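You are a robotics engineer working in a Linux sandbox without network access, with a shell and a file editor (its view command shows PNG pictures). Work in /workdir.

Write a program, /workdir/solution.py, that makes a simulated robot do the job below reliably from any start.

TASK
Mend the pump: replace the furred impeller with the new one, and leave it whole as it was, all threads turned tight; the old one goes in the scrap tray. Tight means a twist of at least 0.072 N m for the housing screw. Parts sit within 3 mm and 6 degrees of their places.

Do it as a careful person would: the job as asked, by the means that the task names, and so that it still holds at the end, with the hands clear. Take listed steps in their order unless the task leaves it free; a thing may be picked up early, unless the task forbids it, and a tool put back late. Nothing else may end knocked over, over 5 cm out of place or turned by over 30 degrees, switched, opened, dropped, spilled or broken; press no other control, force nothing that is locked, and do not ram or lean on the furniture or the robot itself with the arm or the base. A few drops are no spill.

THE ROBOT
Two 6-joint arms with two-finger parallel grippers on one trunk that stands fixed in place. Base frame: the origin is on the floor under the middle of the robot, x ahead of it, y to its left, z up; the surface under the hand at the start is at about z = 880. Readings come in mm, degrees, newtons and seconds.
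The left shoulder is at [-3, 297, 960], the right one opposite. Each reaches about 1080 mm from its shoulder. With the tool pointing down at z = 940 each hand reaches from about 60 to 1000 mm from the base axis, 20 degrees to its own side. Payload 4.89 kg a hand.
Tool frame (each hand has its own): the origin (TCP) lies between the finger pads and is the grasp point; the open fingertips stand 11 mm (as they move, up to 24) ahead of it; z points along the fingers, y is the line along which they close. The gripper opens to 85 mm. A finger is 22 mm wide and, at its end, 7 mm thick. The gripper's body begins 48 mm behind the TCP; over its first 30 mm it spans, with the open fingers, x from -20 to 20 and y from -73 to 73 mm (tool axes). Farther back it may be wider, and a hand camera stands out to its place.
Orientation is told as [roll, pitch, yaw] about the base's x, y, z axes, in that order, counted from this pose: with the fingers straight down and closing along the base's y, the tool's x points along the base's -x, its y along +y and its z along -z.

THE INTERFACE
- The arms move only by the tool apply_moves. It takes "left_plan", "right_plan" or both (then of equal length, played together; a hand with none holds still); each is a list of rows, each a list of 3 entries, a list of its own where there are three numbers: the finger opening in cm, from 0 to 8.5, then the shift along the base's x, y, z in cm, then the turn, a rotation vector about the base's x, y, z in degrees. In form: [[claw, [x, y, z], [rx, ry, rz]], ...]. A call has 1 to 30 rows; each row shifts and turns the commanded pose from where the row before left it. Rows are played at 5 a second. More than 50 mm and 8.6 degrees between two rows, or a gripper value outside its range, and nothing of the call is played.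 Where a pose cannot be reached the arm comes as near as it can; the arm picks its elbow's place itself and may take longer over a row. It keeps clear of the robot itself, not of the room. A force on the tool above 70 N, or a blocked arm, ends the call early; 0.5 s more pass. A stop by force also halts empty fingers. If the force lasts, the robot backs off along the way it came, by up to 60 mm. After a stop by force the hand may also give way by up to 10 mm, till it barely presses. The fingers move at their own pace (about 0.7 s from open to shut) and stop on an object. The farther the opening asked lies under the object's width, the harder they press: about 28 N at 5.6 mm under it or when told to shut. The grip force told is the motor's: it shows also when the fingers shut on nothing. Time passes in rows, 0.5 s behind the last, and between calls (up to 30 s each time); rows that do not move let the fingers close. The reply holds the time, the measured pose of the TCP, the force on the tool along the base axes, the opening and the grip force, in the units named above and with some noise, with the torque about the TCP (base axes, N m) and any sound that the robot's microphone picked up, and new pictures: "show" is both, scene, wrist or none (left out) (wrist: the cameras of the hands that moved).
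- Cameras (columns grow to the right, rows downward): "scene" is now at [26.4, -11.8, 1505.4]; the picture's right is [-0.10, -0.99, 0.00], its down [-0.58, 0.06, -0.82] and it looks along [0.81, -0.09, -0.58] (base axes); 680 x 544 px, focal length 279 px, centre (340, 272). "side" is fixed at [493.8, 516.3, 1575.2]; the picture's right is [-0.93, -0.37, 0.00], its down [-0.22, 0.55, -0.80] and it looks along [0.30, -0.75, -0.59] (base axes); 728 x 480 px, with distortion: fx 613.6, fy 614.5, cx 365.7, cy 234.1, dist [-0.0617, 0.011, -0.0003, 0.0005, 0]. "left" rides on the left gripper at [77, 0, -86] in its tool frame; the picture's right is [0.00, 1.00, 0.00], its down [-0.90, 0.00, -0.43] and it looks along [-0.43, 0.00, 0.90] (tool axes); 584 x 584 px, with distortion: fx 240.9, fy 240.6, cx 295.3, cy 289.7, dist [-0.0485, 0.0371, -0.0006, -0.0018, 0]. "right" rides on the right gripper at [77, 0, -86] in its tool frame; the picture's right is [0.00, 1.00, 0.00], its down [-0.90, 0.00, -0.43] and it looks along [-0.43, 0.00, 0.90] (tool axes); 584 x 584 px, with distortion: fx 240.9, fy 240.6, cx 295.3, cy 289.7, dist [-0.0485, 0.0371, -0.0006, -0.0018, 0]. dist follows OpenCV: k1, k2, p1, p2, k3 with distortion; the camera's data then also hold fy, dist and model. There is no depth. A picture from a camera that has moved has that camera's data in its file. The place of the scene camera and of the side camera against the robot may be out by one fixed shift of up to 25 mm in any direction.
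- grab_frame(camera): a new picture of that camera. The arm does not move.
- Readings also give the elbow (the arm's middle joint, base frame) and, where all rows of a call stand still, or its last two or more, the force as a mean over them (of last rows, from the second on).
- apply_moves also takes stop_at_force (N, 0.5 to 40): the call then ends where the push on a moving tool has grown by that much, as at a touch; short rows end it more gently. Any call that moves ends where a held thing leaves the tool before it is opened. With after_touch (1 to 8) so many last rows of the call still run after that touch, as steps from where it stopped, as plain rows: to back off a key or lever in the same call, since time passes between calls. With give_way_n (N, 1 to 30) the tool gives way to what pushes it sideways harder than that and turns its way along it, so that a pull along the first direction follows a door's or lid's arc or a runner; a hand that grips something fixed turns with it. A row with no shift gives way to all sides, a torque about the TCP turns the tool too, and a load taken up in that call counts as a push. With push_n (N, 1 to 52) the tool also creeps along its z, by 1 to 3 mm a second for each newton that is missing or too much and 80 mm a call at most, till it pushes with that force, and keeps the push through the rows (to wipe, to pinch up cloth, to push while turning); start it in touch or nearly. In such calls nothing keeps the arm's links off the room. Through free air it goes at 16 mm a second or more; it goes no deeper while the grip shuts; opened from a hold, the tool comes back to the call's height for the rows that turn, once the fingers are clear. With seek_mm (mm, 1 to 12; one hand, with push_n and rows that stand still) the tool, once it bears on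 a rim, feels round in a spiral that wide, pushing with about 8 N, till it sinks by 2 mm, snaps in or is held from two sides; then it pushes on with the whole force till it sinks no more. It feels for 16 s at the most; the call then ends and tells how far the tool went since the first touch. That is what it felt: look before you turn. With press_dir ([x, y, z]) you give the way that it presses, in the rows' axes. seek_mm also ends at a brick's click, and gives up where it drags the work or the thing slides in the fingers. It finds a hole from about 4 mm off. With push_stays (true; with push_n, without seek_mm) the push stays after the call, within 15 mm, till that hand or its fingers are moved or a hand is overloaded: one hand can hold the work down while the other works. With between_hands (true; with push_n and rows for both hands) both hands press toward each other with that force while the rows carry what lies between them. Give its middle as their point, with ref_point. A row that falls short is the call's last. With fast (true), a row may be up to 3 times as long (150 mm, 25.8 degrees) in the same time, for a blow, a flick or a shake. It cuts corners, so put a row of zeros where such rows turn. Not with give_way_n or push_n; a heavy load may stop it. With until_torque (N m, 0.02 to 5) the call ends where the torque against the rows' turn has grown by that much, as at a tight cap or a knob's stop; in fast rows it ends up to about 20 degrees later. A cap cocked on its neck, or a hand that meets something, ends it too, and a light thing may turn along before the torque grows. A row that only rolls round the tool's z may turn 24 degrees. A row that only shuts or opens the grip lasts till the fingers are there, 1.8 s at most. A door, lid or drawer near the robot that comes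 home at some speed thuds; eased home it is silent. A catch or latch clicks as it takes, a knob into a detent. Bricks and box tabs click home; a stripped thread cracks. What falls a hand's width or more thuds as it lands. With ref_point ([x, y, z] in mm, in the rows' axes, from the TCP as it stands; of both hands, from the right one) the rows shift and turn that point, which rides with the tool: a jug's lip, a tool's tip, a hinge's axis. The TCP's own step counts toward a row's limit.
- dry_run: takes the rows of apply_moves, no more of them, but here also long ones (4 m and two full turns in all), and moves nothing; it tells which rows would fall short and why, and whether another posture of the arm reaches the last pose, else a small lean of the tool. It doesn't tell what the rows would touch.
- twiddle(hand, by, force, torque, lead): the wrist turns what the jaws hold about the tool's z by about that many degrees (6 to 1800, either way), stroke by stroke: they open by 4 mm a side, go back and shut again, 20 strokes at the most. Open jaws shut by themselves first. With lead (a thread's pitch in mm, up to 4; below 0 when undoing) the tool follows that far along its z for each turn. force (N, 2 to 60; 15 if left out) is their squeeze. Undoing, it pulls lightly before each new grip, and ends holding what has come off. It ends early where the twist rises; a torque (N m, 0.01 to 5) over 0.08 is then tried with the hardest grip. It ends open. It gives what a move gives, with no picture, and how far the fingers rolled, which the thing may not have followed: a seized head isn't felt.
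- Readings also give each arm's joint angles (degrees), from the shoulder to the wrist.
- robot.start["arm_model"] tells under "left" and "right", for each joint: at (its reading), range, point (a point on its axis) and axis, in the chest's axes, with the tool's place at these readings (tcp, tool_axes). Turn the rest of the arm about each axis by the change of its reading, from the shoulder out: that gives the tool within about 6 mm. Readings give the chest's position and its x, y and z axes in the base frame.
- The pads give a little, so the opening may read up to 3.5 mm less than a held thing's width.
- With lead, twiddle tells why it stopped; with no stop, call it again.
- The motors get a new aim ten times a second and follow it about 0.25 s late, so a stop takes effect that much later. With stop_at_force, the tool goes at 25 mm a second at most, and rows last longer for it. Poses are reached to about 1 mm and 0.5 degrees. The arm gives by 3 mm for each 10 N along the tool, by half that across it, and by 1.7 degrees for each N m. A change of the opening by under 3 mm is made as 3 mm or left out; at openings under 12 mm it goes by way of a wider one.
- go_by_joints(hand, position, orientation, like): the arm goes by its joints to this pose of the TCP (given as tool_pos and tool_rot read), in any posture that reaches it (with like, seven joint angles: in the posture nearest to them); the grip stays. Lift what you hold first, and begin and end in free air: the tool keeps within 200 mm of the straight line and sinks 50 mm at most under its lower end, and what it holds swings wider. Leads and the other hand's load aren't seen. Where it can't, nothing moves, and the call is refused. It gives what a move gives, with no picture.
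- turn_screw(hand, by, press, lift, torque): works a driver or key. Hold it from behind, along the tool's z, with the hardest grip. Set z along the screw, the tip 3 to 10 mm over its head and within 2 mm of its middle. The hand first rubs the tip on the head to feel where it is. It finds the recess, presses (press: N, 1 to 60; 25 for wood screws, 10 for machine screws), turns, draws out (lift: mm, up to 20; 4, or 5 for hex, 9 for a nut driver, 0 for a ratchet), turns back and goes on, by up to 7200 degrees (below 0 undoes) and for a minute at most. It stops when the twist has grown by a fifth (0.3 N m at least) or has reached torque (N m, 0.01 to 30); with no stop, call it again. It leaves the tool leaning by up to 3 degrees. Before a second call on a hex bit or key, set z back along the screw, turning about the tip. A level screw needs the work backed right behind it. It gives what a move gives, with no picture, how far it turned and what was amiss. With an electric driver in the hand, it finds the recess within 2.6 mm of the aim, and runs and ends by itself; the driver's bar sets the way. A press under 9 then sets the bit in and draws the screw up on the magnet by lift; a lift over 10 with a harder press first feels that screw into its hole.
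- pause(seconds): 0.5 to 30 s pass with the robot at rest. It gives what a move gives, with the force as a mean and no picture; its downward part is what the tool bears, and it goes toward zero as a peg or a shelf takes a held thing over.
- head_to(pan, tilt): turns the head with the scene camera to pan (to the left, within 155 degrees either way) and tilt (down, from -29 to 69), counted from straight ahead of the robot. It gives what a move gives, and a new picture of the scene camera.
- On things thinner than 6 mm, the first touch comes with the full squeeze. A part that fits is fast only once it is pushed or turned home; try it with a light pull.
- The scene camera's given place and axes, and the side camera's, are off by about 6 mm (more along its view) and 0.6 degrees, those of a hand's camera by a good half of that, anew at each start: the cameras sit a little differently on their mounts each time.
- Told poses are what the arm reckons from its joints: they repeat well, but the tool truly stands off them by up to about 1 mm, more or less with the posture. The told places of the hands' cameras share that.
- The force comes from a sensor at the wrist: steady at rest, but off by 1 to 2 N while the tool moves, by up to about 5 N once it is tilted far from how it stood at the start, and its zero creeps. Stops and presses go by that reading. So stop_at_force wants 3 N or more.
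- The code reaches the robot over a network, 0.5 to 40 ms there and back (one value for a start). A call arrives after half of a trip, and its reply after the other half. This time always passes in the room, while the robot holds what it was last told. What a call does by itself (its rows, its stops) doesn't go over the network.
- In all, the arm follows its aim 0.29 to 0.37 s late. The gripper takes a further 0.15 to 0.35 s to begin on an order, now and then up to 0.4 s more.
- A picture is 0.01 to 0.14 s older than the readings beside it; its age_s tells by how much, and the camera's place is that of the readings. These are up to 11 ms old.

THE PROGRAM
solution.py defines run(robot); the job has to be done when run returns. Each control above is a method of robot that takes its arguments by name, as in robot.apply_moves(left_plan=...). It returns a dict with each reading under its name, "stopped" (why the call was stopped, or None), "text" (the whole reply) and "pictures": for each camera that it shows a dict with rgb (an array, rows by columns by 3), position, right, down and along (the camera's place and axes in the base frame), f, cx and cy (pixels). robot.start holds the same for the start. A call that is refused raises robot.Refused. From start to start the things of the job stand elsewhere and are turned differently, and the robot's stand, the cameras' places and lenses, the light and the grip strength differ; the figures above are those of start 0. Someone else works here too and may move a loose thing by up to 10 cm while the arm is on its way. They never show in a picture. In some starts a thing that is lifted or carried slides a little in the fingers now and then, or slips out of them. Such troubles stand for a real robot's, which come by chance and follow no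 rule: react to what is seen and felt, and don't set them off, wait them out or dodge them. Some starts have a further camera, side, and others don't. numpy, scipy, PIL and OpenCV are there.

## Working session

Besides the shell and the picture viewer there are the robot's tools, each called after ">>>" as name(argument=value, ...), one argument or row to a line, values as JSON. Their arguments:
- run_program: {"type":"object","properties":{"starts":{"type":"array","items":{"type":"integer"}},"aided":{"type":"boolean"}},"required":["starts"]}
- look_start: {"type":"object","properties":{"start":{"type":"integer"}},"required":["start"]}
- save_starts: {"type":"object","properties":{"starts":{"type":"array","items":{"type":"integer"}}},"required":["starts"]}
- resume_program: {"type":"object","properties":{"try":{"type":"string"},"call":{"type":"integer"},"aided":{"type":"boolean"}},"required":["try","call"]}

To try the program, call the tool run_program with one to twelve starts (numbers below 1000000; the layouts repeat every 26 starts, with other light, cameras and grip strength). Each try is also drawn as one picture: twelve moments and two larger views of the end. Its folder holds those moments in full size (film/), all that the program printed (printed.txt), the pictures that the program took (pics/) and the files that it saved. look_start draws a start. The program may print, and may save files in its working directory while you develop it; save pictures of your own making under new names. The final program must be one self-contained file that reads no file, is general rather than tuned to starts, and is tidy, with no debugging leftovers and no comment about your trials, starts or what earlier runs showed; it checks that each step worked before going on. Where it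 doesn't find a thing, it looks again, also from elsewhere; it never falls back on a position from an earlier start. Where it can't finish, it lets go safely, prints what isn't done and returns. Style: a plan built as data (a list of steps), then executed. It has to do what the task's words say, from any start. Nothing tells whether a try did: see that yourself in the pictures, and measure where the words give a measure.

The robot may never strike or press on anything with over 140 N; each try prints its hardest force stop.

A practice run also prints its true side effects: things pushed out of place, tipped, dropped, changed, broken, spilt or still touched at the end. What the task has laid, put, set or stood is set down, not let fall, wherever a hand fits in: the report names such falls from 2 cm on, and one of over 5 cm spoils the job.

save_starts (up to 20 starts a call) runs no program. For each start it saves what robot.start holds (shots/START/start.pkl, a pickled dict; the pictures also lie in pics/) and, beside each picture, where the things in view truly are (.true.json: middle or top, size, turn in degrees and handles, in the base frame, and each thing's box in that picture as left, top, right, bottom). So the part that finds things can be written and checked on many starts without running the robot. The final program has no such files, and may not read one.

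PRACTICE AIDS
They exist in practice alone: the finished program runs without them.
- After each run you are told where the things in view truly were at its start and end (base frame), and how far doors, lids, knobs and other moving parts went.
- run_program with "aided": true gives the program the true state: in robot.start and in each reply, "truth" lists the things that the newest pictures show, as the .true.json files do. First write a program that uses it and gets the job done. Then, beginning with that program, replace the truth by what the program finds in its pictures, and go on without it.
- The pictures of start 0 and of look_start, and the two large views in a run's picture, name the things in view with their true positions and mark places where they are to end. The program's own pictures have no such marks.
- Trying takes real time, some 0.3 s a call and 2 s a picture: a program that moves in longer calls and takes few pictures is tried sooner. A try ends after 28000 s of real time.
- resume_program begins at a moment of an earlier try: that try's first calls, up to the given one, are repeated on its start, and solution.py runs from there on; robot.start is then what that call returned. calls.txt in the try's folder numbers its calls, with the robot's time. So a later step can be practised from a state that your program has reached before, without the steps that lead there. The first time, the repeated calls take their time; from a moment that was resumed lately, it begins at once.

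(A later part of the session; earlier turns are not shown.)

View /tmp/a.png

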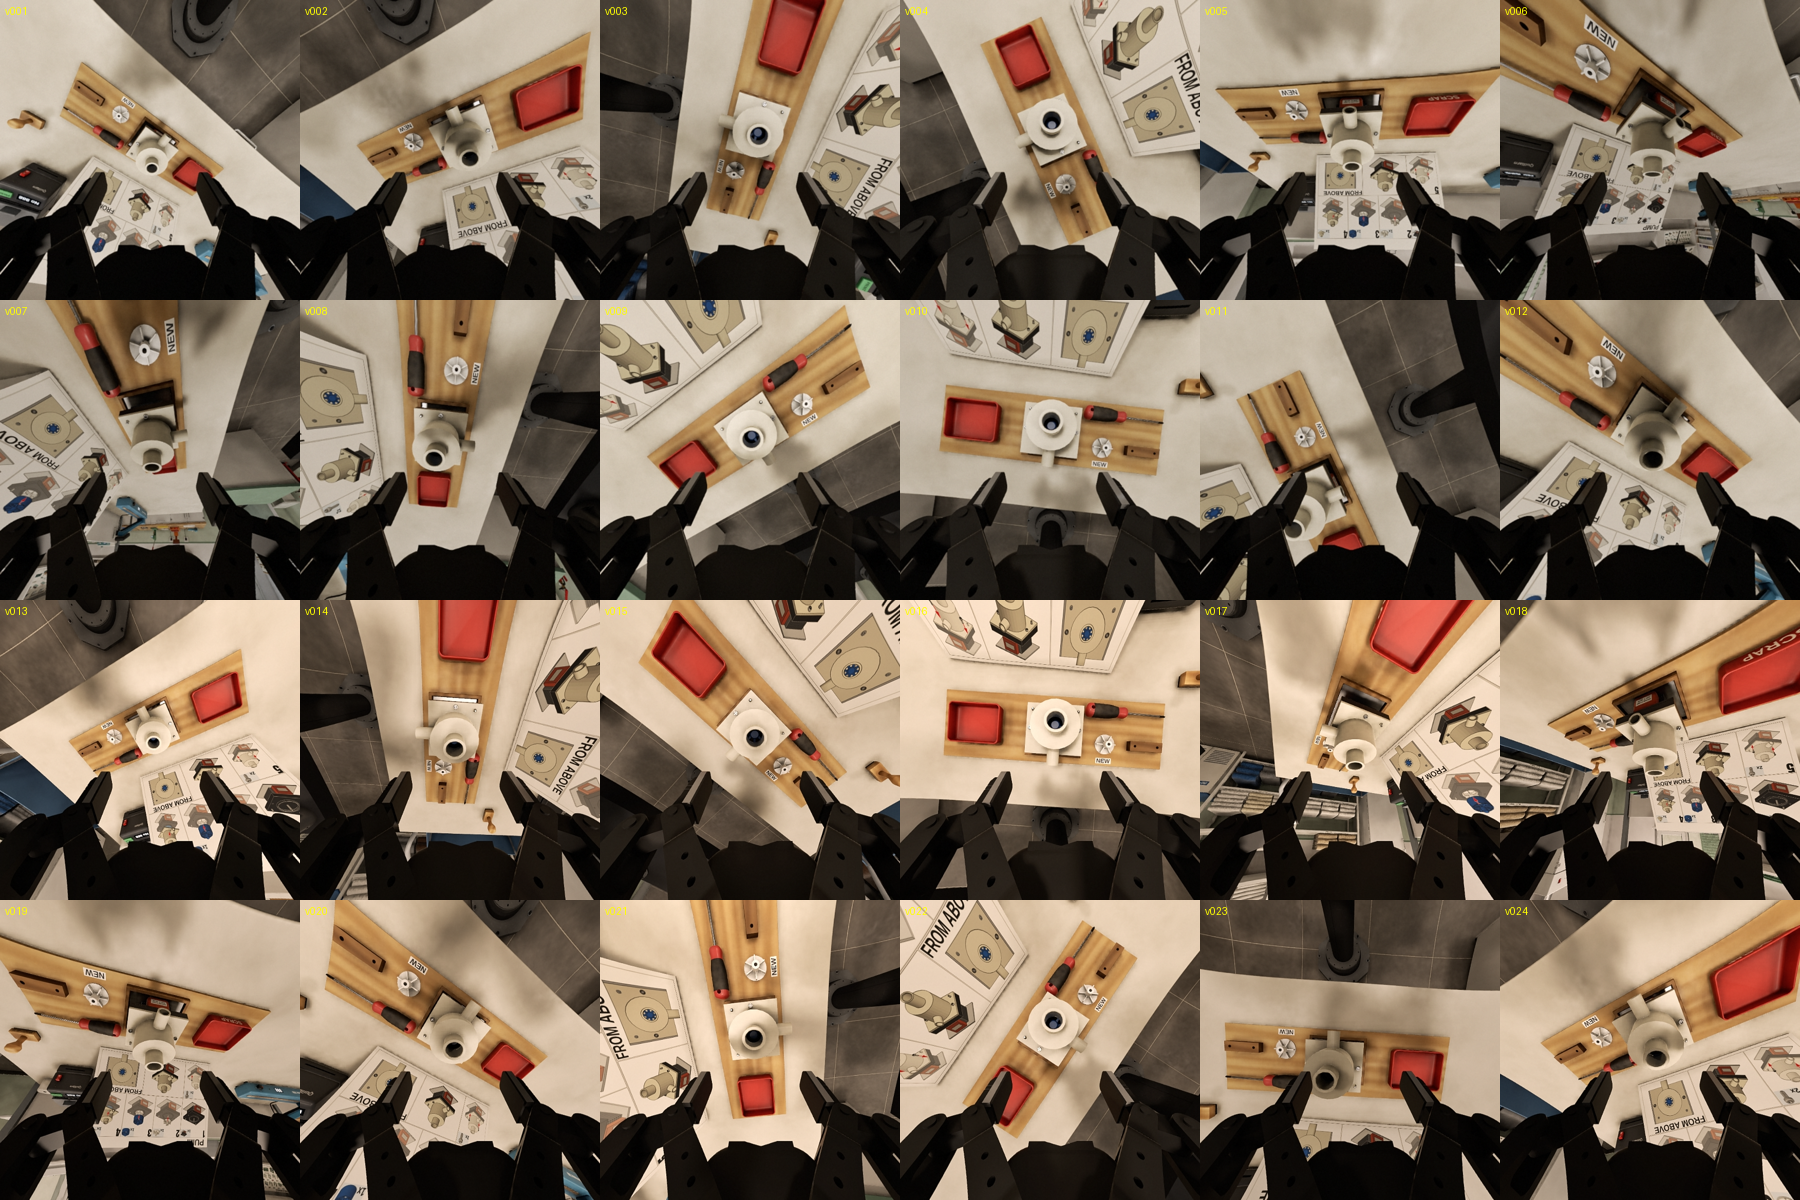

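```bash
cd /workdir; ls; ls runs dev src; wc -l src/*.py dev/*.py; cat src/10_geom.py src/20_vision.py
```

```text
dev
pics
runs
shots
solution.py
src
start0
dev:
ba0.py
c0.npy
cam.py
core.py
dbg.py
kin.py
lib0.py
mk.sh
mont.py
t1.py
t2.py
t3.py
v.py

runs:
003_start0
004_start22
005_start22
006_start0
007_start22
007_start9

src:
10_geom.py
20_vision.py
30_shapes.py
40_motion.py
   97 src/10_geom.py
  196 src/20_vision.py
   41 src/30_shapes.py
  156 src/40_motion.py
   40 dev/ba0.py
   39 dev/cam.py
   24 dev/core.py
   20 dev/dbg.py
   44 dev/kin.py
   61 dev/lib0.py
   19 dev/mont.py
   17 dev/t1.py
    5 dev/t2.py
   12 dev/t3.py
   18 dev/v.py
  789 total
import math

import cv2
import numpy as np
from scipy.spatial.transform import Rotation

# ---------------------------------------------------------------------------
# Geometry (mm and degrees throughout)
# ---------------------------------------------------------------------------

X, Y, Z = np.eye(3)
DOWN = np.diag([-1.0, 1.0, -1.0])  # the tool's axes at orientation [0, 0, 0]


class Trouble(Exception):
    """A step did not work out."""


def vec(*values):
    return np.array(values, float)


def unit(v):
    return v / np.linalg.norm(v, axis=-1, keepdims=True)


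def norm(v):
    return float(np.linalg.norm(v))


def turn(rotvec):
    return cv2.Rodrigues(np.radians(np.asarray(rotvec, float)))[0]


def rotvec(matrix):
    return Rotation.from_matrix(matrix).as_rotvec(degrees=True)


def swing(a, b):
    """The shortest turn that takes direction a to direction b."""
    axis = np.cross(unit(a), unit(b))
    if norm(axis) < 1e-9:
        return np.eye(3)
    return turn(unit(axis) * angle_between(a, b))


def angle_between(a, b):
    return math.degrees(math.atan2(norm(np.cross(a, b)), a @ b))


def heading(v):
    return math.degrees(math.atan2(v[1], v[0]))


def wrap(angle, period=360.0):
    return (angle + period / 2) % period - period / 2


class Pose:
    """A rigid transform: pose @ pose composes, pose(points) maps points."""

    def __init__(self, p=(0, 0, 0), R=None):
        self.p = np.array(p, float)
        self.R = np.eye(3) if R is None else R

    def __matmul__(self, other):
        return Pose(self(other.p), self.R @ other.R)

    def __call__(self, points):
        return np.asarray(points, float) @ self.R.T + self.p

    def inverse(self):
        return Pose(-self.R.T @ self.p, self.R.T)

    def shifted(self, by):
        return Pose(self.p + by, self.R)

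    def turned(self, matrix, about):
        return Pose(about + matrix @ (self.p - about), matrix @ self.R)

    def nudged(self, six):
        """Shifted and turned in its own axes."""
        return self @ Pose(six[:3], turn(six[3:]))

    @property
    def yaw(self):
        return heading(self.R[:, 0])

    @property
    def tilt(self):
        return angle_between(self.R[:, 2], Z)


def upright(p, yaw=0.0):
    return Pose(p, turn(Z * yaw))


# ---------------------------------------------------------------------------
# Pictures, and fitting the edges of known shapes to them
# ---------------------------------------------------------------------------


CAMERA = Pose((77.0, 0.0, -85.5), np.array([[0, -0.9026, -0.4305], [1, 0, 0], [0, -0.4305, 0.9026]]))


class View:
    """One picture with its lens and the pose of its camera."""

    def __init__(self, picture, tcp=None, mount=np.zeros(6)):
        self.rgb = picture["rgb"]
        self.smooth = cv2.GaussianBlur(self.rgb.astype(np.float32), (0, 0), 0.6)
        axes = np.array([picture["right"], picture["down"], picture["along"]], float).T
        self.told = Pose(picture["position"], Rotation.from_matrix(axes).as_matrix())
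        if tcp is not None:  # a hand's camera: tie it to the reading that the hand moves by
            self.told.p = tcp - self.told.R @ (CAMERA.R.T @ -CAMERA.p)
            self.tool = self.told @ CAMERA.inverse()
        self.pose = self.told.nudged(mount)
        self.focal = vec(picture["f"], picture.get("fy", picture["f"]))
        self.centre = vec(picture["cx"], picture["cy"]) - PIXEL_OFFSET
        self.dist = np.array(picture.get("dist", np.zeros(5)), float)

    def lens(self, q):
        """Pixels of points in the camera's frame; far outside for those out of sight."""
        xy = np.clip(q[..., :2] / np.maximum(q[..., 2:], 1.0), -1.6, 1.6)
        x, y = xy[..., 0], xy[..., 1]
        k1, k2, p1, p2, k3 = self.dist
        r = x * x + y * y
        bent = np.stack([x * k + 2 * p1 * x * y + p2 * (r + 2 * x * x),
                         y * k + p1 * (r + 2 * y * y) + 2 * p2 * x * y], -1)
        return np.where(q[..., 2:] > 1.0, bent * self.focal + self.centre, -1000.0)

    def pixels(self, points):
        return self.lens(self.pose.inverse()(points))

    def ray(self, pixel):
        matrix = np.array([[self.focal[0], 0, self.centre[0]], [0, self.focal[1], self.centre[1]], [0, 0, 1]])
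        x, y = cv2.undistortPointsIter(np.array(pixel, float).reshape(1, 1, 2), matrix, self.dist,
                                       None, None, (3, 30, 1e-9)).ravel()
        return unit(self.pose.R @ vec(x, y, 1))

    def inside(self, pixels, margin=2.0):
        limit = vec(*self.rgb.shape[1::-1]) - 1 - margin
        return np.all((pixels > margin) & (pixels < limit), axis=-1)

    def colours(self, pixels):
        """Colours at a two-dimensional array of pixels."""
        return cv2.remap(self.smooth, pixels.astype(np.float32), None, cv2.INTER_CUBIC,
                         borderMode=cv2.BORDER_REPLICATE)

    def flat(self, xs, ys, z):
        """The level plane at height z as a picture (rows along x), and where it is in sight."""
        pixels = self.pixels(np.stack(np.broadcast_arrays(xs[:, None], ys[None, :], z), -1))
        return self.colours(pixels), self.inside(pixels)


# An edge sample is a row of 12: point, tangent, outward direction, and the mix
# of colours in which the inner side is the brighter one (zeros: unknown).
ANY = vec(0, 0, 0)
LIGHT = vec(0.2, 0.3, 0.5)
WARM = vec(0.5, 0.2, -1.2)
RED = vec(0.8, -0.9, 0.0)


def edge(points, tangents, outward, mix):
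    return np.hstack(np.broadcast_arrays(points, tangents, outward, mix))


def line(a, b, outward, mix=ANY, gap=3.0):
    a, b = np.array(a, float), np.array(b, float)
    count = max(2, int(norm(b - a) / gap))
    share = (np.arange(count)[:, None] + 0.5) / count
    return edge(a + share * (b - a), unit(b - a), np.array(outward, float), mix)


def circle(centre, radius, mix=ANY, count=48, axes=(X, Y)):
    angles = np.linspace(0, 2 * np.pi, count, endpoint=False)[:, None]
    out = np.cos(angles) * axes[0] + np.sin(angles) * axes[1]
    along = np.cos(angles) * axes[1] - np.sin(angles) * axes[0]
    return edge(np.array(centre, float) + radius * out, along, out, mix)


def rectangle(half_x, half_y, z, mix=ANY, gap=3.0, corner=2.0):
    a, b = half_x - corner, half_y - corner
    return np.vstack([line((s * half_x, -b, z), (s * half_x, b, z), s * X, mix, gap) for s in (-1, 1)]
                     + [line((-a, s * half_y, z), (a, s * half_y, z), s * Y, mix, gap) for s in (-1, 1)])


def flanks(eye, profile, mix=ANY, gap=3.0):
    """Both outlines of a body round the z axis; profile lists (z, radius)."""
    toward = unit(eye * vec(1, 1, 0))
    across = np.cross(Z, toward)
    rows = []
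    for (z0, r0), (z1, r1) in zip(profile, profile[1:]):
        slope = (r1 - r0) / (z1 - z0)
        facing = (r0 + slope * (eye[2] - z0)) / norm(eye[:2])
        if abs(facing) < 0.95:
            for side in (-1, 1):
                out = facing * toward + side * math.sqrt(1 - facing ** 2) * across
                rows.append(line(out * r0 + z0 * Z, out * r1 + z1 * Z, out, mix, gap))
    return np.vstack(rows) if rows else np.zeros((0, 12))


def faces_eye(samples, eye):
    return np.sum((eye - samples[:, :3]) * samples[:, 6:9], axis=1) > 0


def unhidden(samples, eye, radius, top, centre=(0, 0)):
    """The samples that an upright cylinder does not hide from the eye."""
    points = samples[:, :3]
    way = eye - points
    start = points[:, :2] - centre
    leaves = np.clip((top - points[:, 2]) / np.maximum(way[:, 2], 1e-3), 0, 1)
    share = np.clip(-np.sum(start * way[:, :2], 1) / np.maximum(np.sum(way[:, :2] ** 2, 1), 1e-6), 0, leaves)
    nearest = np.linalg.norm(start + share[:, None] * way[:, :2], axis=1)
    return samples[(nearest > radius) | (points[:, 2] >= top)]


def in_picture(view, seen, samples):
    """Pixels and outward normals of edge samples; seen maps them to the camera's frame."""
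    pixels = view.lens(seen(samples[:, :3]))
    along = view.lens(seen(samples[:, :3] + 0.5 * samples[:, 3:6])) - pixels
    out = view.lens(seen(samples[:, :3] + 0.5 * samples[:, 6:9])) - pixels
    normals = along[:, ::-1] * vec(1, -1) / np.maximum(np.linalg.norm(along, axis=1, keepdims=True), 1e-9)
    return pixels, normals * np.sign(np.sum(normals * out, axis=1, keepdims=True))


def contrast(step, mix):
    """How well colour steps (inner minus outer; samples, places, 3) suit their edges."""
    return np.where(mix.any(axis=1)[:, None], np.einsum("nkc,nc->nk", step, mix),
                    np.sqrt(np.mean(step ** 2, axis=-1)))


def find_edges(view, seen, samples, reach, floor=5.0):
    """For each sample the best edge within reach pixels: (its pixel, normal, found or not)."""
    pixels, normals = in_picture(view, seen, samples)
    offsets = np.arange(-reach - 1, reach + 1.01, 0.5)
    strip = pixels[:, None] + offsets[None, :, None] * normals[:, None]
    sideways = (normals[:, ::-1] * vec(0.8, -0.8))[:, None]
    profile = (view.colours(strip - sideways) + view.colours(strip) + view.colours(strip + sideways)) / 3
    score = contrast(profile[:, :-2] - profile[:, 2:], samples[:, 9:])
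    before, here, after = score[:, :-2], score[:, 1:-1], score[:, 2:]
    offsets = offsets[2:-2]
    peaks = np.where((here >= before) & (here > after) & (here > floor),
                     np.sqrt(np.abs(here)) * np.exp(-0.5 * (offsets / reach) ** 2), 0)
    best = (np.arange(len(samples)), peaks.argmax(axis=1))
    bend = np.minimum(before[best] - 2 * here[best] + after[best], -1e-6)
    shift = offsets[best[1]] + np.clip(0.25 * (before[best] - after[best]) / bend, -0.5, 0.5)
    found = (peaks[best] > 0) & view.inside(pixels, reach + 2)
    return pixels + shift[:, None] * normals, normals, found


def fit(terms, spread, reaches=(5, 4, 3, 2, 1.5)):
    """Fit unknowns that start at zero and are expected within their spread.

    A term is (view, shape, seen): shape(eye) gives the edge samples of a thing in its own
    frame, and seen(unknowns) its pose in the camera's frame. Gives the unknowns and, for
    each term, the share of its samples that lie on an edge."""
    spread = np.array(spread, float)
    free = np.flatnonzero(spread > 0)
    x = np.zeros(len(spread))
    for reach in reaches:
        matches = []
        for view, shape, seen in terms:
            samples = shape(seen(x).inverse().p)
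            goal, normals, found = find_edges(view, seen(x), samples, reach)
            matches.append((view, seen, samples[found, :3], goal[found], normals[found], len(samples)))

        def misses(x):
            return [np.sum((view.lens(seen(x)(points)) - goal) * normals, axis=1)
                    for view, seen, points, goal, normals, _ in matches]

        for _ in range(4):
            miss = np.concatenate(misses(x))
            slopes = np.array([(np.concatenate(misses(x + 0.01 * step)) - miss) / 0.01
                               for step in np.eye(len(x))[free]])
            weights = 1 / (1 + (miss / (0.25 * reach)) ** 2) ** 2
            x[free] -= np.linalg.solve((slopes * weights) @ slopes.T + np.diag(spread[free] ** -2),
                                       (slopes * weights) @ miss + x[free] / spread[free] ** 2)
    return x, [np.sum(np.abs(miss) < 0.8) / match[-1] for miss, match in zip(misses(x), matches)]


LEVEL = vec(10, 10, 0, 0, 0, 10)  # spread of a thing that stands at a known height
LOOSE = vec(10, 10, 10, 10, 10, 10)


def fit_pose(views, shape, guess, spread=LEVEL, reaches=(5, 4, 3, 2, 1.5)):
    """The pose of one thing near a guess, and the share of its edges that were found."""
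    terms = [(view, shape, lambda x, start=view.pose.inverse() @ guess: start.nudged(x)) for view in views]
    x, shares = fit(terms, spread, reaches)
    return guess.nudged(x), float(np.mean(shares))
```

```bash
cd /workdir; cat src/30_shapes.py src/40_motion.py; cat dev/mk.sh dev/dbg.py dev/core.py
```

```text
# ---------------------------------------------------------------------------
# The things of the job. Each frame lies in the middle of the thing's underside
# (the board's: on its top, under the pump), with x away from the pump's outlet.
# ---------------------------------------------------------------------------

PIXEL_OFFSET = 0.5
BOARD_MIDDLE, BOARD_HALF, BOARD_THICK = vec(10, 0, 0), (85.0, 280.0), 10.0
PLATE_TOP = 66.0  # the motor's face, over the board
FLANGE_HALF, FLANGE_THICK = (50.0, 56.0), 5.0
BOWL_RADIUS, BOWL_TOP = 39.7, 59.5
INLET_RADIUS, INLET_BORE, INLET_TOP = 16.0, 12.0, 84.0


def board_shape(eye):
    outline = rectangle(*BOARD_HALF, 0.0, WARM, gap=6.0)
    outline[:, :3] += BOARD_MIDDLE
    outline[faces_eye(outline, eye), 2] = -BOARD_THICK
    return unhidden(outline, eye, 70, PLATE_TOP + BOWL_TOP)


def housing_shape(eye):
    flange = rectangle(*FLANGE_HALF, FLANGE_THICK, LIGHT)
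    flange = flange[(flange[:, 0] > -49) | (np.abs(flange[:, 1]) > 18)]
    samples = np.vstack([flange, circle(BOWL_TOP * Z, BOWL_RADIUS, count=72),
                         flanks(eye, [(FLANGE_THICK + 3, BOWL_RADIUS), (BOWL_TOP - 2, BOWL_RADIUS)], gap=5.0)])
    samples = unhidden(unhidden(samples, eye, BOWL_RADIUS - 0.3, BOWL_TOP), eye, INLET_RADIUS + 1, INLET_TOP)
    return np.vstack([samples, circle(INLET_TOP * Z, INLET_BORE, -LIGHT)])


def fingers_shape(eye):
    """The pads of the wide open fingers, in the tool's frame."""
    near, far, inner, outer, tip = 11.0, -11.0, 42.5, 50.0, 11.0
    rows = []
    for s in (-1, 1):
        rows += [line((near, s * (inner + 1), tip), (near, s * (outer - 1), tip), Z, -LIGHT, 0.5),
                 line((near - 4, s * inner, tip), (far + 4, s * inner, tip), Z, -LIGHT, 1.0),
                 line((far, s * inner, tip - 5), (far, s * inner, tip - 34), -X, -LIGHT, 1.5),
                 line((near, s * outer, tip - 2), (near, s * outer, tip - 10), s * Y, -LIGHT, 0.7)]
    return np.vstack(rows)


# ---------------------------------------------------------------------------
# The arms
# ---------------------------------------------------------------------------

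OPEN, SHUT = 85.0, 0.0
SWIFT, CARRY, SLOW = 45.0, 30.0, 8.0  # mm a row
STILL = (np.zeros(3), np.zeros(3))
LEAST_ELBOW = 13.0


def pointing(direction, yaw):
    """Tool axes: turned by yaw while pointing down, then swung to the direction."""
    return swing(-Z, direction) @ turn(Z * yaw) @ DOWN


def leaning(yaw, lean):
    """Tool axes that point down and, by lean, toward yaw; the fingers close level."""
    return turn(Z * yaw) @ turn(-Y * lean) @ DOWN


class Arm:
    """The arm's joints, to tell beforehand what it reaches."""

    def __init__(self, model, chest):
        self.at = np.array(model["at"], float)
        self.limits = np.array(model["range"], float).T
        self.points = chest(model["point"])
        self.axes = np.array(model["axis"], float) @ chest.R.T
        self.tool = chest @ Pose(model["tcp"], np.array(model["tool_axes"], float).T)

    def solve(self, goal):
        """Joint angles for a pose of the tool, or None."""
        angles = self.at.copy()
        for _ in range(50):
            link, points, axes = Pose(), [], []
            for point, axis, change in zip(self.points, self.axes, angles - self.at):
                points.append(link(point))
                axes.append(link.R @ axis)
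                link = link @ Pose().turned(turn(axis * change), point)
            tool = link @ self.tool
            miss = np.r_[goal.p - tool.p, 300 * np.radians(rotvec(goal.R @ tool.R.T))]
            if norm(miss) < 0.3:
                return angles
            slopes = np.vstack([np.cross(axes, tool.p - points).T, 300 * np.array(axes).T])
            step = np.degrees(slopes.T @ np.linalg.solve(slopes @ slopes.T + 100 * np.eye(6), miss))
            angles += step * min(1.0, 20 / np.abs(step).max())
            angles[6] = wrap(angles[6])
            angles[:6] = np.clip(angles, *self.limits)[:6]
        return None

    def reaches(self, *goals):
        solutions = map(self.solve, goals)
        return all(angles is not None and angles[3] > LEAST_ELBOW for angles in solutions)

    def bearing(self, point):
        """The direction in which the arm reaches out to a point."""
        return heading(point - self.points[0])


class Hand:
    """One gripper: what it is told, what it reads and what its camera sees."""

    def __init__(self, robot, name, readings):
        self.robot, self.name, self.readings = robot, name, readings
        chest = Pose(readings["chest position"], np.array(readings["chest axes"], float).T)
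        self.arm = Arm(readings["arm_model"][name], chest)
        self.side = 1 if name == "left" else -1
        self.aim = self.pose
        self.claw = min(OPEN, self.opening)
        self.mount = np.zeros(6)

    def read(self, what):
        return np.array(self.readings[f"{self.name}_{what}"], float)

    @property
    def pose(self):
        return Pose(self.read("tool_pos"),
                    Rotation.from_euler("xyz", self.read("tool_rot"), degrees=True).as_matrix() @ DOWN)

    @property
    def opening(self):
        return float(self.read("opening"))

    @property
    def force(self):
        return self.read("wrist_force")

    def yaw_of(self, pose):
        """The pose's yaw, counted so that the wrist gets there without passing its end."""
        bearing = self.arm.bearing(pose.p)
        return bearing + wrap(heading(-(swing(pose.R[:, 2], -Z) @ pose.R)[:, 0]) - bearing)

    def steps_to(self, start, goal, pace):
        """Rows (shift, turn) of a straight way."""
        yaws = self.yaw_of(start), self.yaw_of(goal)
        angle = math.hypot(angle_between(start.R[:, 2], goal.R[:, 2]), yaws[1] - yaws[0])
        count = max(1, math.ceil(norm(goal.p - start.p) / pace), math.ceil(angle / min(8.0, pace / 3)))
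        while True:
            axes = [pointing(start.R[:, 2] * (1 - t) + goal.R[:, 2] * t, yaws[0] * (1 - t) + yaws[1] * t)
                    for t in np.linspace(0, 1, count + 1)]
            turns = [rotvec(b @ a.T) for a, b in zip(axes, axes[1:])]
            if max(map(norm, turns)) < 8.5:
                return [((goal.p - start.p) / count, by) for by in turns]
            count += 1

    def plan(self, steps):
        return [[self.claw / 10, [float(v) for v in shift / 10], [float(v) for v in by]] for shift, by in steps]

    def follow(self, steps):
        for shift, by in steps:
            self.aim = Pose(self.aim.p + shift, turn(by) @ self.aim.R)

    def play(self, steps, **options):
        """Play rows; gives why they were stopped, or None."""
        for first in range(0, len(steps), 30):
            part = steps[first:first + 30]
            last = first + 30 >= len(steps)
            extra = {key: value for key, value in options.items() if last or key != "show"}
            self.readings.update(self.robot.apply_moves(**{f"{self.name}_plan": self.plan(part)}, **extra))
            self.follow(part)
            if self.readings["stopped"]:
                self.aim = self.pose
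                return self.readings["stopped"]
        return None

    def way(self, goals, pace):
        starts = (self.aim,) + tuple(goals)
        return [step for start, goal in zip(starts, goals) for step in self.steps_to(start, goal, pace)]

    def move(self, *goals, pace=SWIFT, claw=None, rest=0, **options):
        """Go through the poses in free air."""
        self.claw = self.claw if claw is None else claw
        stopped = self.play(self.way(goals, pace) + [STILL] * rest, **options)
        if stopped:
            raise Trouble(f"the {self.name} hand was stopped on its way: {stopped}")
        if norm(self.pose.p - self.aim.p) > 6:
            self.aim = self.pose
            raise Trouble(f"the {self.name} hand fell short of its goal")

    def grip(self, claw):
        self.claw = claw
        self.play([STILL])
        return self.opening

    def look(self, *goals, pace=SWIFT, claw=None):
        """Go through the poses, come to rest and take a picture."""
        self.move(*goals, pace=pace, claw=claw, rest=2 if goals else 1, show="wrist")
        return View(self.readings["pictures"][self.name], self.pose.p, self.mount)


def sighting(target, distance, axes, pixel_down=-0.15):
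    """The tool's pose from which its camera sees the target a little over the picture's middle."""
    way = axes @ CAMERA.R @ unit(vec(0, pixel_down, 1))
    return Pose(target - distance * way - axes @ CAMERA.p, axes)


#!/bin/bash
# builds an experiment: library + debug helpers + stdin
cd /workdir; cat src/[1-4]*.py dev/dbg.py - > solution.py; date
import builtins, pickle
_log = open('log.txt', 'w')
def log(*a):
    builtins.print(*[np.round(x, 2) if isinstance(x, (np.ndarray, float)) else x for x in a], file=_log, flush=True)
def st(h, tag=''):
    l = h.readings; n = h.name
    log(tag, 't', l['t'], n, l[n + '_tool_pos'], l[n + '_tool_rot'], 'F', l[n + '_wrist_force'], 'T', l[n + '_wrist_torque'], 'op', l[n + '_opening'], l[n + '_grip_force'], 'J', l[n + '_joint angles'][3], l[n + '_joint angles'][6], l.get('stopped') or '')
_n = [0]
def save(h, tag=None):
    _n[0] += 1
    d = dict(h.readings['pictures'][h.name]); d['reading'] = {k: v for k, v in h.readings.items() if k not in ('pictures', 'arm_model', 'text')}
    d['hand'] = h.name; d['mount'] = h.mount.copy()
    pickle.dump(d, open(f'{tag or "v%03d" % _n[0]}.pkl', 'wb'))
def tr(o, *names):
    for t in o.get('truth') or []:
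        if any(n in t['name'] for n in names): log('    T', t['name'], t.get('centre'), t['yaw'], t.get('tilt'), t.get('foot_top_z'))
def truth(o, name): return [x for x in o['truth'] if x['name'] == name]
def extra(o):
    keys = ('left_', 'right_', 'chest', 'head', 't:')
    log('    X', ' | '.join(l for l in o['text'].split('\n') if not l.startswith(keys)))
import glob, pickle, os
from PIL import Image, ImageDraw
for _f in sorted(glob.glob('/workdir/src/*.py')): exec(compile(open(_f).read(), _f, 'exec'))
from cam import zoom, mont
def load(p): return pickle.load(open(p if p.endswith('.pkl') else p+'.pkl','rb'))
def overlay(view, items, k=3, box=None, reach=1.5):
    """items: (shape, pose)"""
    allp=[]; data=[]
    for shape,pose in items:
        seen=view.pose.inverse()@pose; s=shape(seen.inverse().p)
        px,n=in_picture(view,seen,s); g,_,f=find_edges(view,seen,s,reach); data.append((px,g,f)); allp.append(px[view.inside(px)])
    if box is None:
        a=np.vstack(allp); lo=np.maximum(a.min(0)-12,0).astype(int); hi=np.minimum(a.max(0)+12,view.rgb.shape[1::-1]).astype(int); box=(*lo,*hi)
    if k>20: k=max(1,int(k/max(box[2]-box[0],box[3]-box[1])))
    im=np.array(zoom(view.rgb,box,k,0))
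    for px,g,f in data:
        for a,b,c in zip(px,g,f):
            q=np.int32((a-box[:2]+.5)*k*16)
            cv2.circle(im,tuple(q),20,(0,255,0) if c and norm(a-b)<.8 else (255,0,255),-1,cv2.LINE_AA,4)
    return im
def hv(path,h,mount=np.zeros(6)):
    p=load(path); return View(p,np.array(p['reading'][h+'_tool_pos']),mount)
def sv(s,h,mount=np.zeros(6)):
    d=load(f'/workdir/shots/{s}/start'); return View(d['pictures'][h],np.array(d[h+'_tool_pos']) if h in('left','right') else None,mount)
```

```bash
cd /workdir; cat dev/t1.py dev/t3.py dev/cam.py dev/v.py; sed -n '/^import builtins/,$p' solution.py | tail -40; cat runs/005_start22/printed.txt | head -60; cat runs/004_start22/calls.txt | tail -30
```

```text
from core import *
import core, time
for off in (0.0,0.5):
  core.PIXEL_OFFSET=off
  for ids in ((0,1,2,3,4,5,6,7,8),(0,6,7,8),(0,6,7)):
    V=[View(load(f'../runs/003_start0/a{i}')) for i in ids]
    B=upright((795,-120,890)); H=upright((795,-120,956))
    terms=[]
    for v,i in zip(V,ids):
        terms.append((v,board_shape,lambda x,v=v:v.told.nudged(x[:6]).inverse()@B.nudged(x[6:12])))
        if i in (0,6,7,8): terms.append((v,housing_shape,lambda x,v=v:v.told.nudged(x[:6]).inverse()@B.nudged(x[6:12])@Pose((0,0,66)).nudged(x[12:])))
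    t=time.time()
    x,sh=fit(terms,[4,4,4,.4,.4,.4,10,10,10,.1,.1,5,2,2,0,0,0,1],(9,7,5,4,3,2,1.5,1.5))
    print(off,x.round(2),np.round(sh,2),time.time()-t)
V=[View(load(f'../runs/003_start0/a{i}'),x[:6]) for i in (0,6,7,8)]
b=B.nudged(x[6:12])
mont([overlay(v,[(board_shape,b),(housing_shape,b@Pose((0,0,66)).nudged(x[12:]))],3,(60,60,560,450)) for v in V[:2]],1)
from core import *
ims=[];Xs=[]
for s in range(26):
    for h in ('left','right'):
        v=sv(s,h)
        x,sh=fit([(v,fingers_shape,lambda x:CAMERA.nudged(x).inverse())],[4,4,4,.05,.05,.05],(14,10,7,5,3,2,1.5))
        Xs.append(x); 
        if s<6 or sh[0]<.8: print(s,h,x.round(2),np.round(sh,2))
        if s in (1,4) and h=='right':
            v=sv(s,h,x); ims.append(overlay(v,[(fingers_shape,v.tool)],5,(140,315,450,435)))
print(np.mean(Xs,0).round(2),np.std(Xs,0).round(2))
mont(ims,1)
import numpy as np, cv2, pickle, os
from scipy.spatial.transform import Rotation as Rot
from PIL import Image, ImageDraw
R0=np.diag([-1.,1,-1])
def rpy(r,p,y): return Rot.from_euler('xyz',[r,p,y],degrees=True).as_matrix()@R0
def rotv(v): return Rot.from_rotvec(np.asarray(v,float),degrees=True).as_matrix()
class View:
    def __init__(s,p,corr=None):
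        if isinstance(p,str): p=pickle.load(open(p+'.pkl','rb'))
        s.p=p; s.rgb=p['rgb']; s.c0=np.array(p['position'],float)
        s.R0=Rot.from_matrix(np.array([p['right'],p['down'],p['along']]).T).as_matrix()
        s.K=np.array([[p['f'],0,p['cx']],[0,p.get('fy',p['f']),p['cy']],[0,0,1]]); s.d=np.array(p.get('dist',[0]*5),float)
        s.set(np.zeros(6) if corr is None else corr)
    def set(s,corr):
        s.c=s.c0+s.R0@corr[:3]; s.R=s.R0@rotv(corr[3:])
    def proj(s,X):
        q=(np.asarray(X,float)-s.c)@s.R; x=q[...,0]/q[...,2]; y=q[...,1]/q[...,2]
        k1,k2,p1,p2,k3=s.d; r=x*x+y*y; k=1+r*(k1+r*(k2+r*k3))
        return np.stack([s.K[0,0]*(x*k+2*p1*x*y+p2*(r+2*x*x))+s.K[0,2], s.K[1,1]*(y*k+p1*(r+2*y*y)+2*p2*x*y)+s.K[1,2]],-1)
    def ray(s,uv):
        uv=np.asarray(uv,float); n=cv2.undistortPointsIter(uv.reshape(-1,1,2),s.K,s.d,None,None,(3,30,1e-9)).reshape(uv.shape)
        return np.concatenate([n,np.ones(uv.shape[:-1]+(1,))],-1)@s.R.T
    def onz(s,uv,z):
        r=s.ray(uv); return s.c+r*((z-s.c[2])/r[...,2:3])
    def plane(s,o,u,v,nu,nv):
        a,b=np.meshgrid(np.arange(nu),np.arange(nv)); uv=s.proj(np.asarray(o)+a[...,None]*np.asarray(u)+b[...,None]*np.asarray(v)).astype(np.float32)
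        return cv2.remap(s.rgb,uv[...,0],uv[...,1],cv2.INTER_CUBIC)
def zoom(rgb,box,k,grid=10):
    im=Image.fromarray(rgb).crop(box); im=im.resize((im.size[0]*k,im.size[1]*k),Image.BICUBIC); d=ImageDraw.Draw(im)
    if grid:
        for x in range(-(-box[0]//grid)*grid,box[2],grid): X=(x-box[0]+.5)*k; d.line([X,0,X,8],fill='cyan'); d.text((X+2,8),str(x),fill='cyan')
        for y in range(-(-box[1]//grid)*grid,box[3],grid): Y=(y-box[1]+.5)*k; d.line([0,Y,8,Y],fill='cyan'); d.text((10,Y-5),str(y),fill='cyan')
    return im
def mont(ims,cols,out='/tmp/a.png'):
    ims=[Image.fromarray(i) if isinstance(i,np.ndarray) else i for i in ims]
    w=max(i.size[0] for i in ims);h=max(i.size[1] for i in ims); rows=(len(ims)+cols-1)//cols
    M=Image.new('RGB',(w*cols,h*rows))
    for i,im in enumerate(ims): M.paste(im,((i%cols)*w,(i//cols)*h))
    M.save(out)
import pickle,sys,os
from PIL import Image, ImageDraw
# usage: v.py dir cols scale name[:x0,y0,x1,y1]...
d=sys.argv[1]; cols=int(sys.argv[2]); size=int(sys.argv[3]); ims=[]
for n in sys.argv[4:]:
    box=None
    if ':' in n: n,b=n.split(':'); box=tuple(map(int,b.split(',')))
    f=os.path.join(d,n)
    if os.path.exists(f+'.pkl'): im=Image.fromarray(pickle.load(open(f+'.pkl','rb'))['rgb'])
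    else: im=Image.open(f).convert('RGB')
    if box: im=im.crop(box)
    im=im.resize((size,int(size*im.size[1]/im.size[0])),Image.BICUBIC)
    ImageDraw.Draw(im).text((5,5),n,fill='yellow'); ims.append(im)
w=max(i.size[0] for i in ims);h=max(i.size[1] for i in ims)
rows=(len(ims)+cols-1)//cols
M=Image.new('RGB',(w*cols,h*rows))
for i,im in enumerate(ims): M.paste(im,((i%cols)*w,(i//cols)*h))
M.save('/tmp/a.png')
import builtins, pickle
_log = open('log.txt', 'w')
def log(*a):
    builtins.print(*[np.round(x, 2) if isinstance(x, (np.ndarray, float)) else x for x in a], file=_log, flush=True)
def st(h, tag=''):
    l = h.readings; n = h.name
    log(tag, 't', l['t'], n, l[n + '_tool_pos'], l[n + '_tool_rot'], 'F', l[n + '_wrist_force'], 'T', l[n + '_wrist_torque'], 'op', l[n + '_opening'], l[n + '_grip_force'], 'J', l[n + '_joint angles'][3], l[n + '_joint angles'][6], l.get('stopped') or '')
_n = [0]
def save(h, tag=None):
    _n[0] += 1
    d = dict(h.readings['pictures'][h.name]); d['reading'] = {k: v for k, v in h.readings.items() if k not in ('pictures', 'arm_model', 'text')}
    d['hand'] = h.name; d['mount'] = h.mount.copy()
    pickle.dump(d, open(f'{tag or "v%03d" % _n[0]}.pkl', 'wb'))
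def tr(o, *names):
    for t in o.get('truth') or []:
        if any(n in t['name'] for n in names): log('    T', t['name'], t.get('centre'), t['yaw'], t.get('tilt'), t.get('foot_top_z'))
def truth(o, name): return [x for x in o['truth'] if x['name'] == name]
def extra(o):
    keys = ('left_', 'right_', 'chest', 'head', 't:')
    log('    X', ' | '.join(l for l in o['text'].split('\n') if not l.startswith(keys)))
def run(robot):
    readings = dict(robot.start)
    hands = {n: Hand(robot, n, readings) for n in ('left', 'right')}
    H = np.array(truth(robot.start, 'pump housing')[0]['centre']) + [9, 0, 0]
    P = vec(H[0], H[1], 950)
    for n in ('right', 'left'):
        h = hands[n]; o = hands['left' if n == 'right' else 'right']
        o.move(Pose((480, 380 * o.side, 1200), DOWN))
        b = h.arm.bearing(P)
        for yaw, lean, dist in ((0, 0, 340), (-60, 0, 260), (-110, -10, 260), (-150, -25, 260), (-40, 25, 270), (0, 35, 250), (40, 25, 270), (60, 0, 260), (110, -10, 260), (150, -25, 260), (30, -20, 250), (0, 5, 230)):
            g = sighting(P, dist, leaning(b + yaw, lean))
            for k in range(20):
                if h.arm.reaches(g): break
                g = g.shifted(-10 * turn(Z * b) @ X)
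            g.p[2] = max(g.p[2], 1080 if norm((g.p - P)[:2]) < 130 else 1010)
            if not h.arm.reaches(g): log('skip', n, yaw, lean); continue
            up = Pose((g.p + h.aim.p) / 2 * vec(1, 1, 0) + vec(-30, 0, 1110), pointing(g.R[:, 2] + h.aim.R[:, 2], (h.yaw_of(g) + h.yaw_of(h.aim)) / 2))
            h.look(*([up] if h.arm.reaches(up) else []), g); st(h, f'{yaw} {lean} {k}'); save(h)
1 1.3 s apply_moves
2 4.4 s apply_moves
3 5.6 s apply_moves
4 5.6 s grab_frame
5 7.3 s apply_moves
6 9.1 s apply_moves
7 9.1 s grab_frame
8 10.4 s apply_moves
9 12.0 s apply_moves
10 13.9 s apply_moves
11 13.9 s grab_frame
12 15.9 s apply_moves
13 16.0 s grab_frame
14 20.3 s apply_moves
15 20.3 s grab_frame
16 20.3 s grab_frame
17 20.4 s grab_frame
18 20.4 s grab_frame
19 22.0 s apply_moves
20 23.9 s apply_moves
21 23.9 s grab_frame
22 25.2 s apply_moves
23 25.2 s grab_frame
24 25.2 s grab_frame
25 25.2 s grab_frame
26 28.5 s apply_moves
27 30.5 s apply_moves
28 31.7 s apply_moves
29 31.7 s grab_frame
30 31.7 s grab_frame
```

View /workdir/start0/pics/000_scene.png

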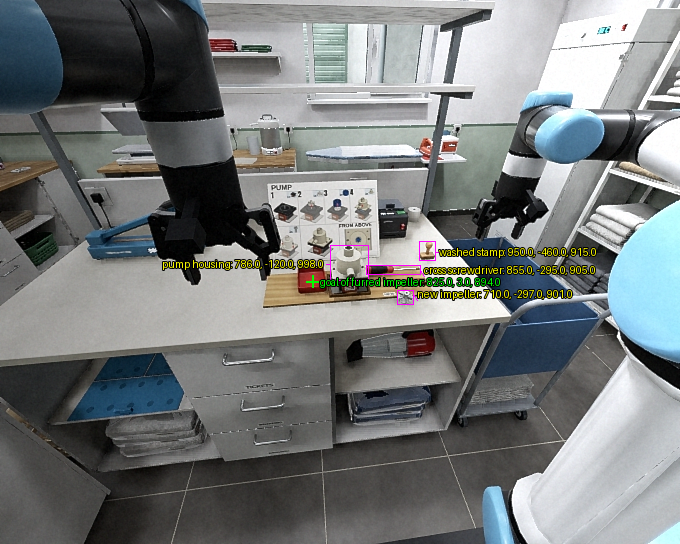

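```bash
cd /workdir; ls runs/005_start22 runs/004_start22; cat runs/005_start22/calls.txt | tail -12; python3 dev/v.py runs/005_start22 3 500 c0:200,180,400,380 c1:200,180,400,380 c2:200,180,400,380 c3:200,180,400,380 c4:200,180,400,380 c0
```

```text
runs/004_start22:
b0.pkl
b1.pkl
b10.pkl
b11.pkl
b2.pkl
b3.pkl
b4.pkl
b5.pkl
b6.pkl
b7.pkl
b8.pkl
b9.pkl
calls.txt
film
film.png
pics
printed.txt
solution.py

runs/005_start22:
c0.pkl
c1.pkl
c2.pkl
c3.pkl
c4.pkl
calls.txt
film
film.png
log.txt
pics
printed.txt
solution.py
33 99.8 s turn_screw
34 99.8 s grab_frame
35 99.8 s grab_frame
36 111.8 s turn_screw
37 111.8 s grab_frame
38 111.8 s grab_frame
39 174.6 s turn_screw
40 174.6 s grab_frame
41 174.6 s grab_frame
42 237.1 s turn_screw
43 237.1 s grab_frame
44 237.2 s grab_frame
```

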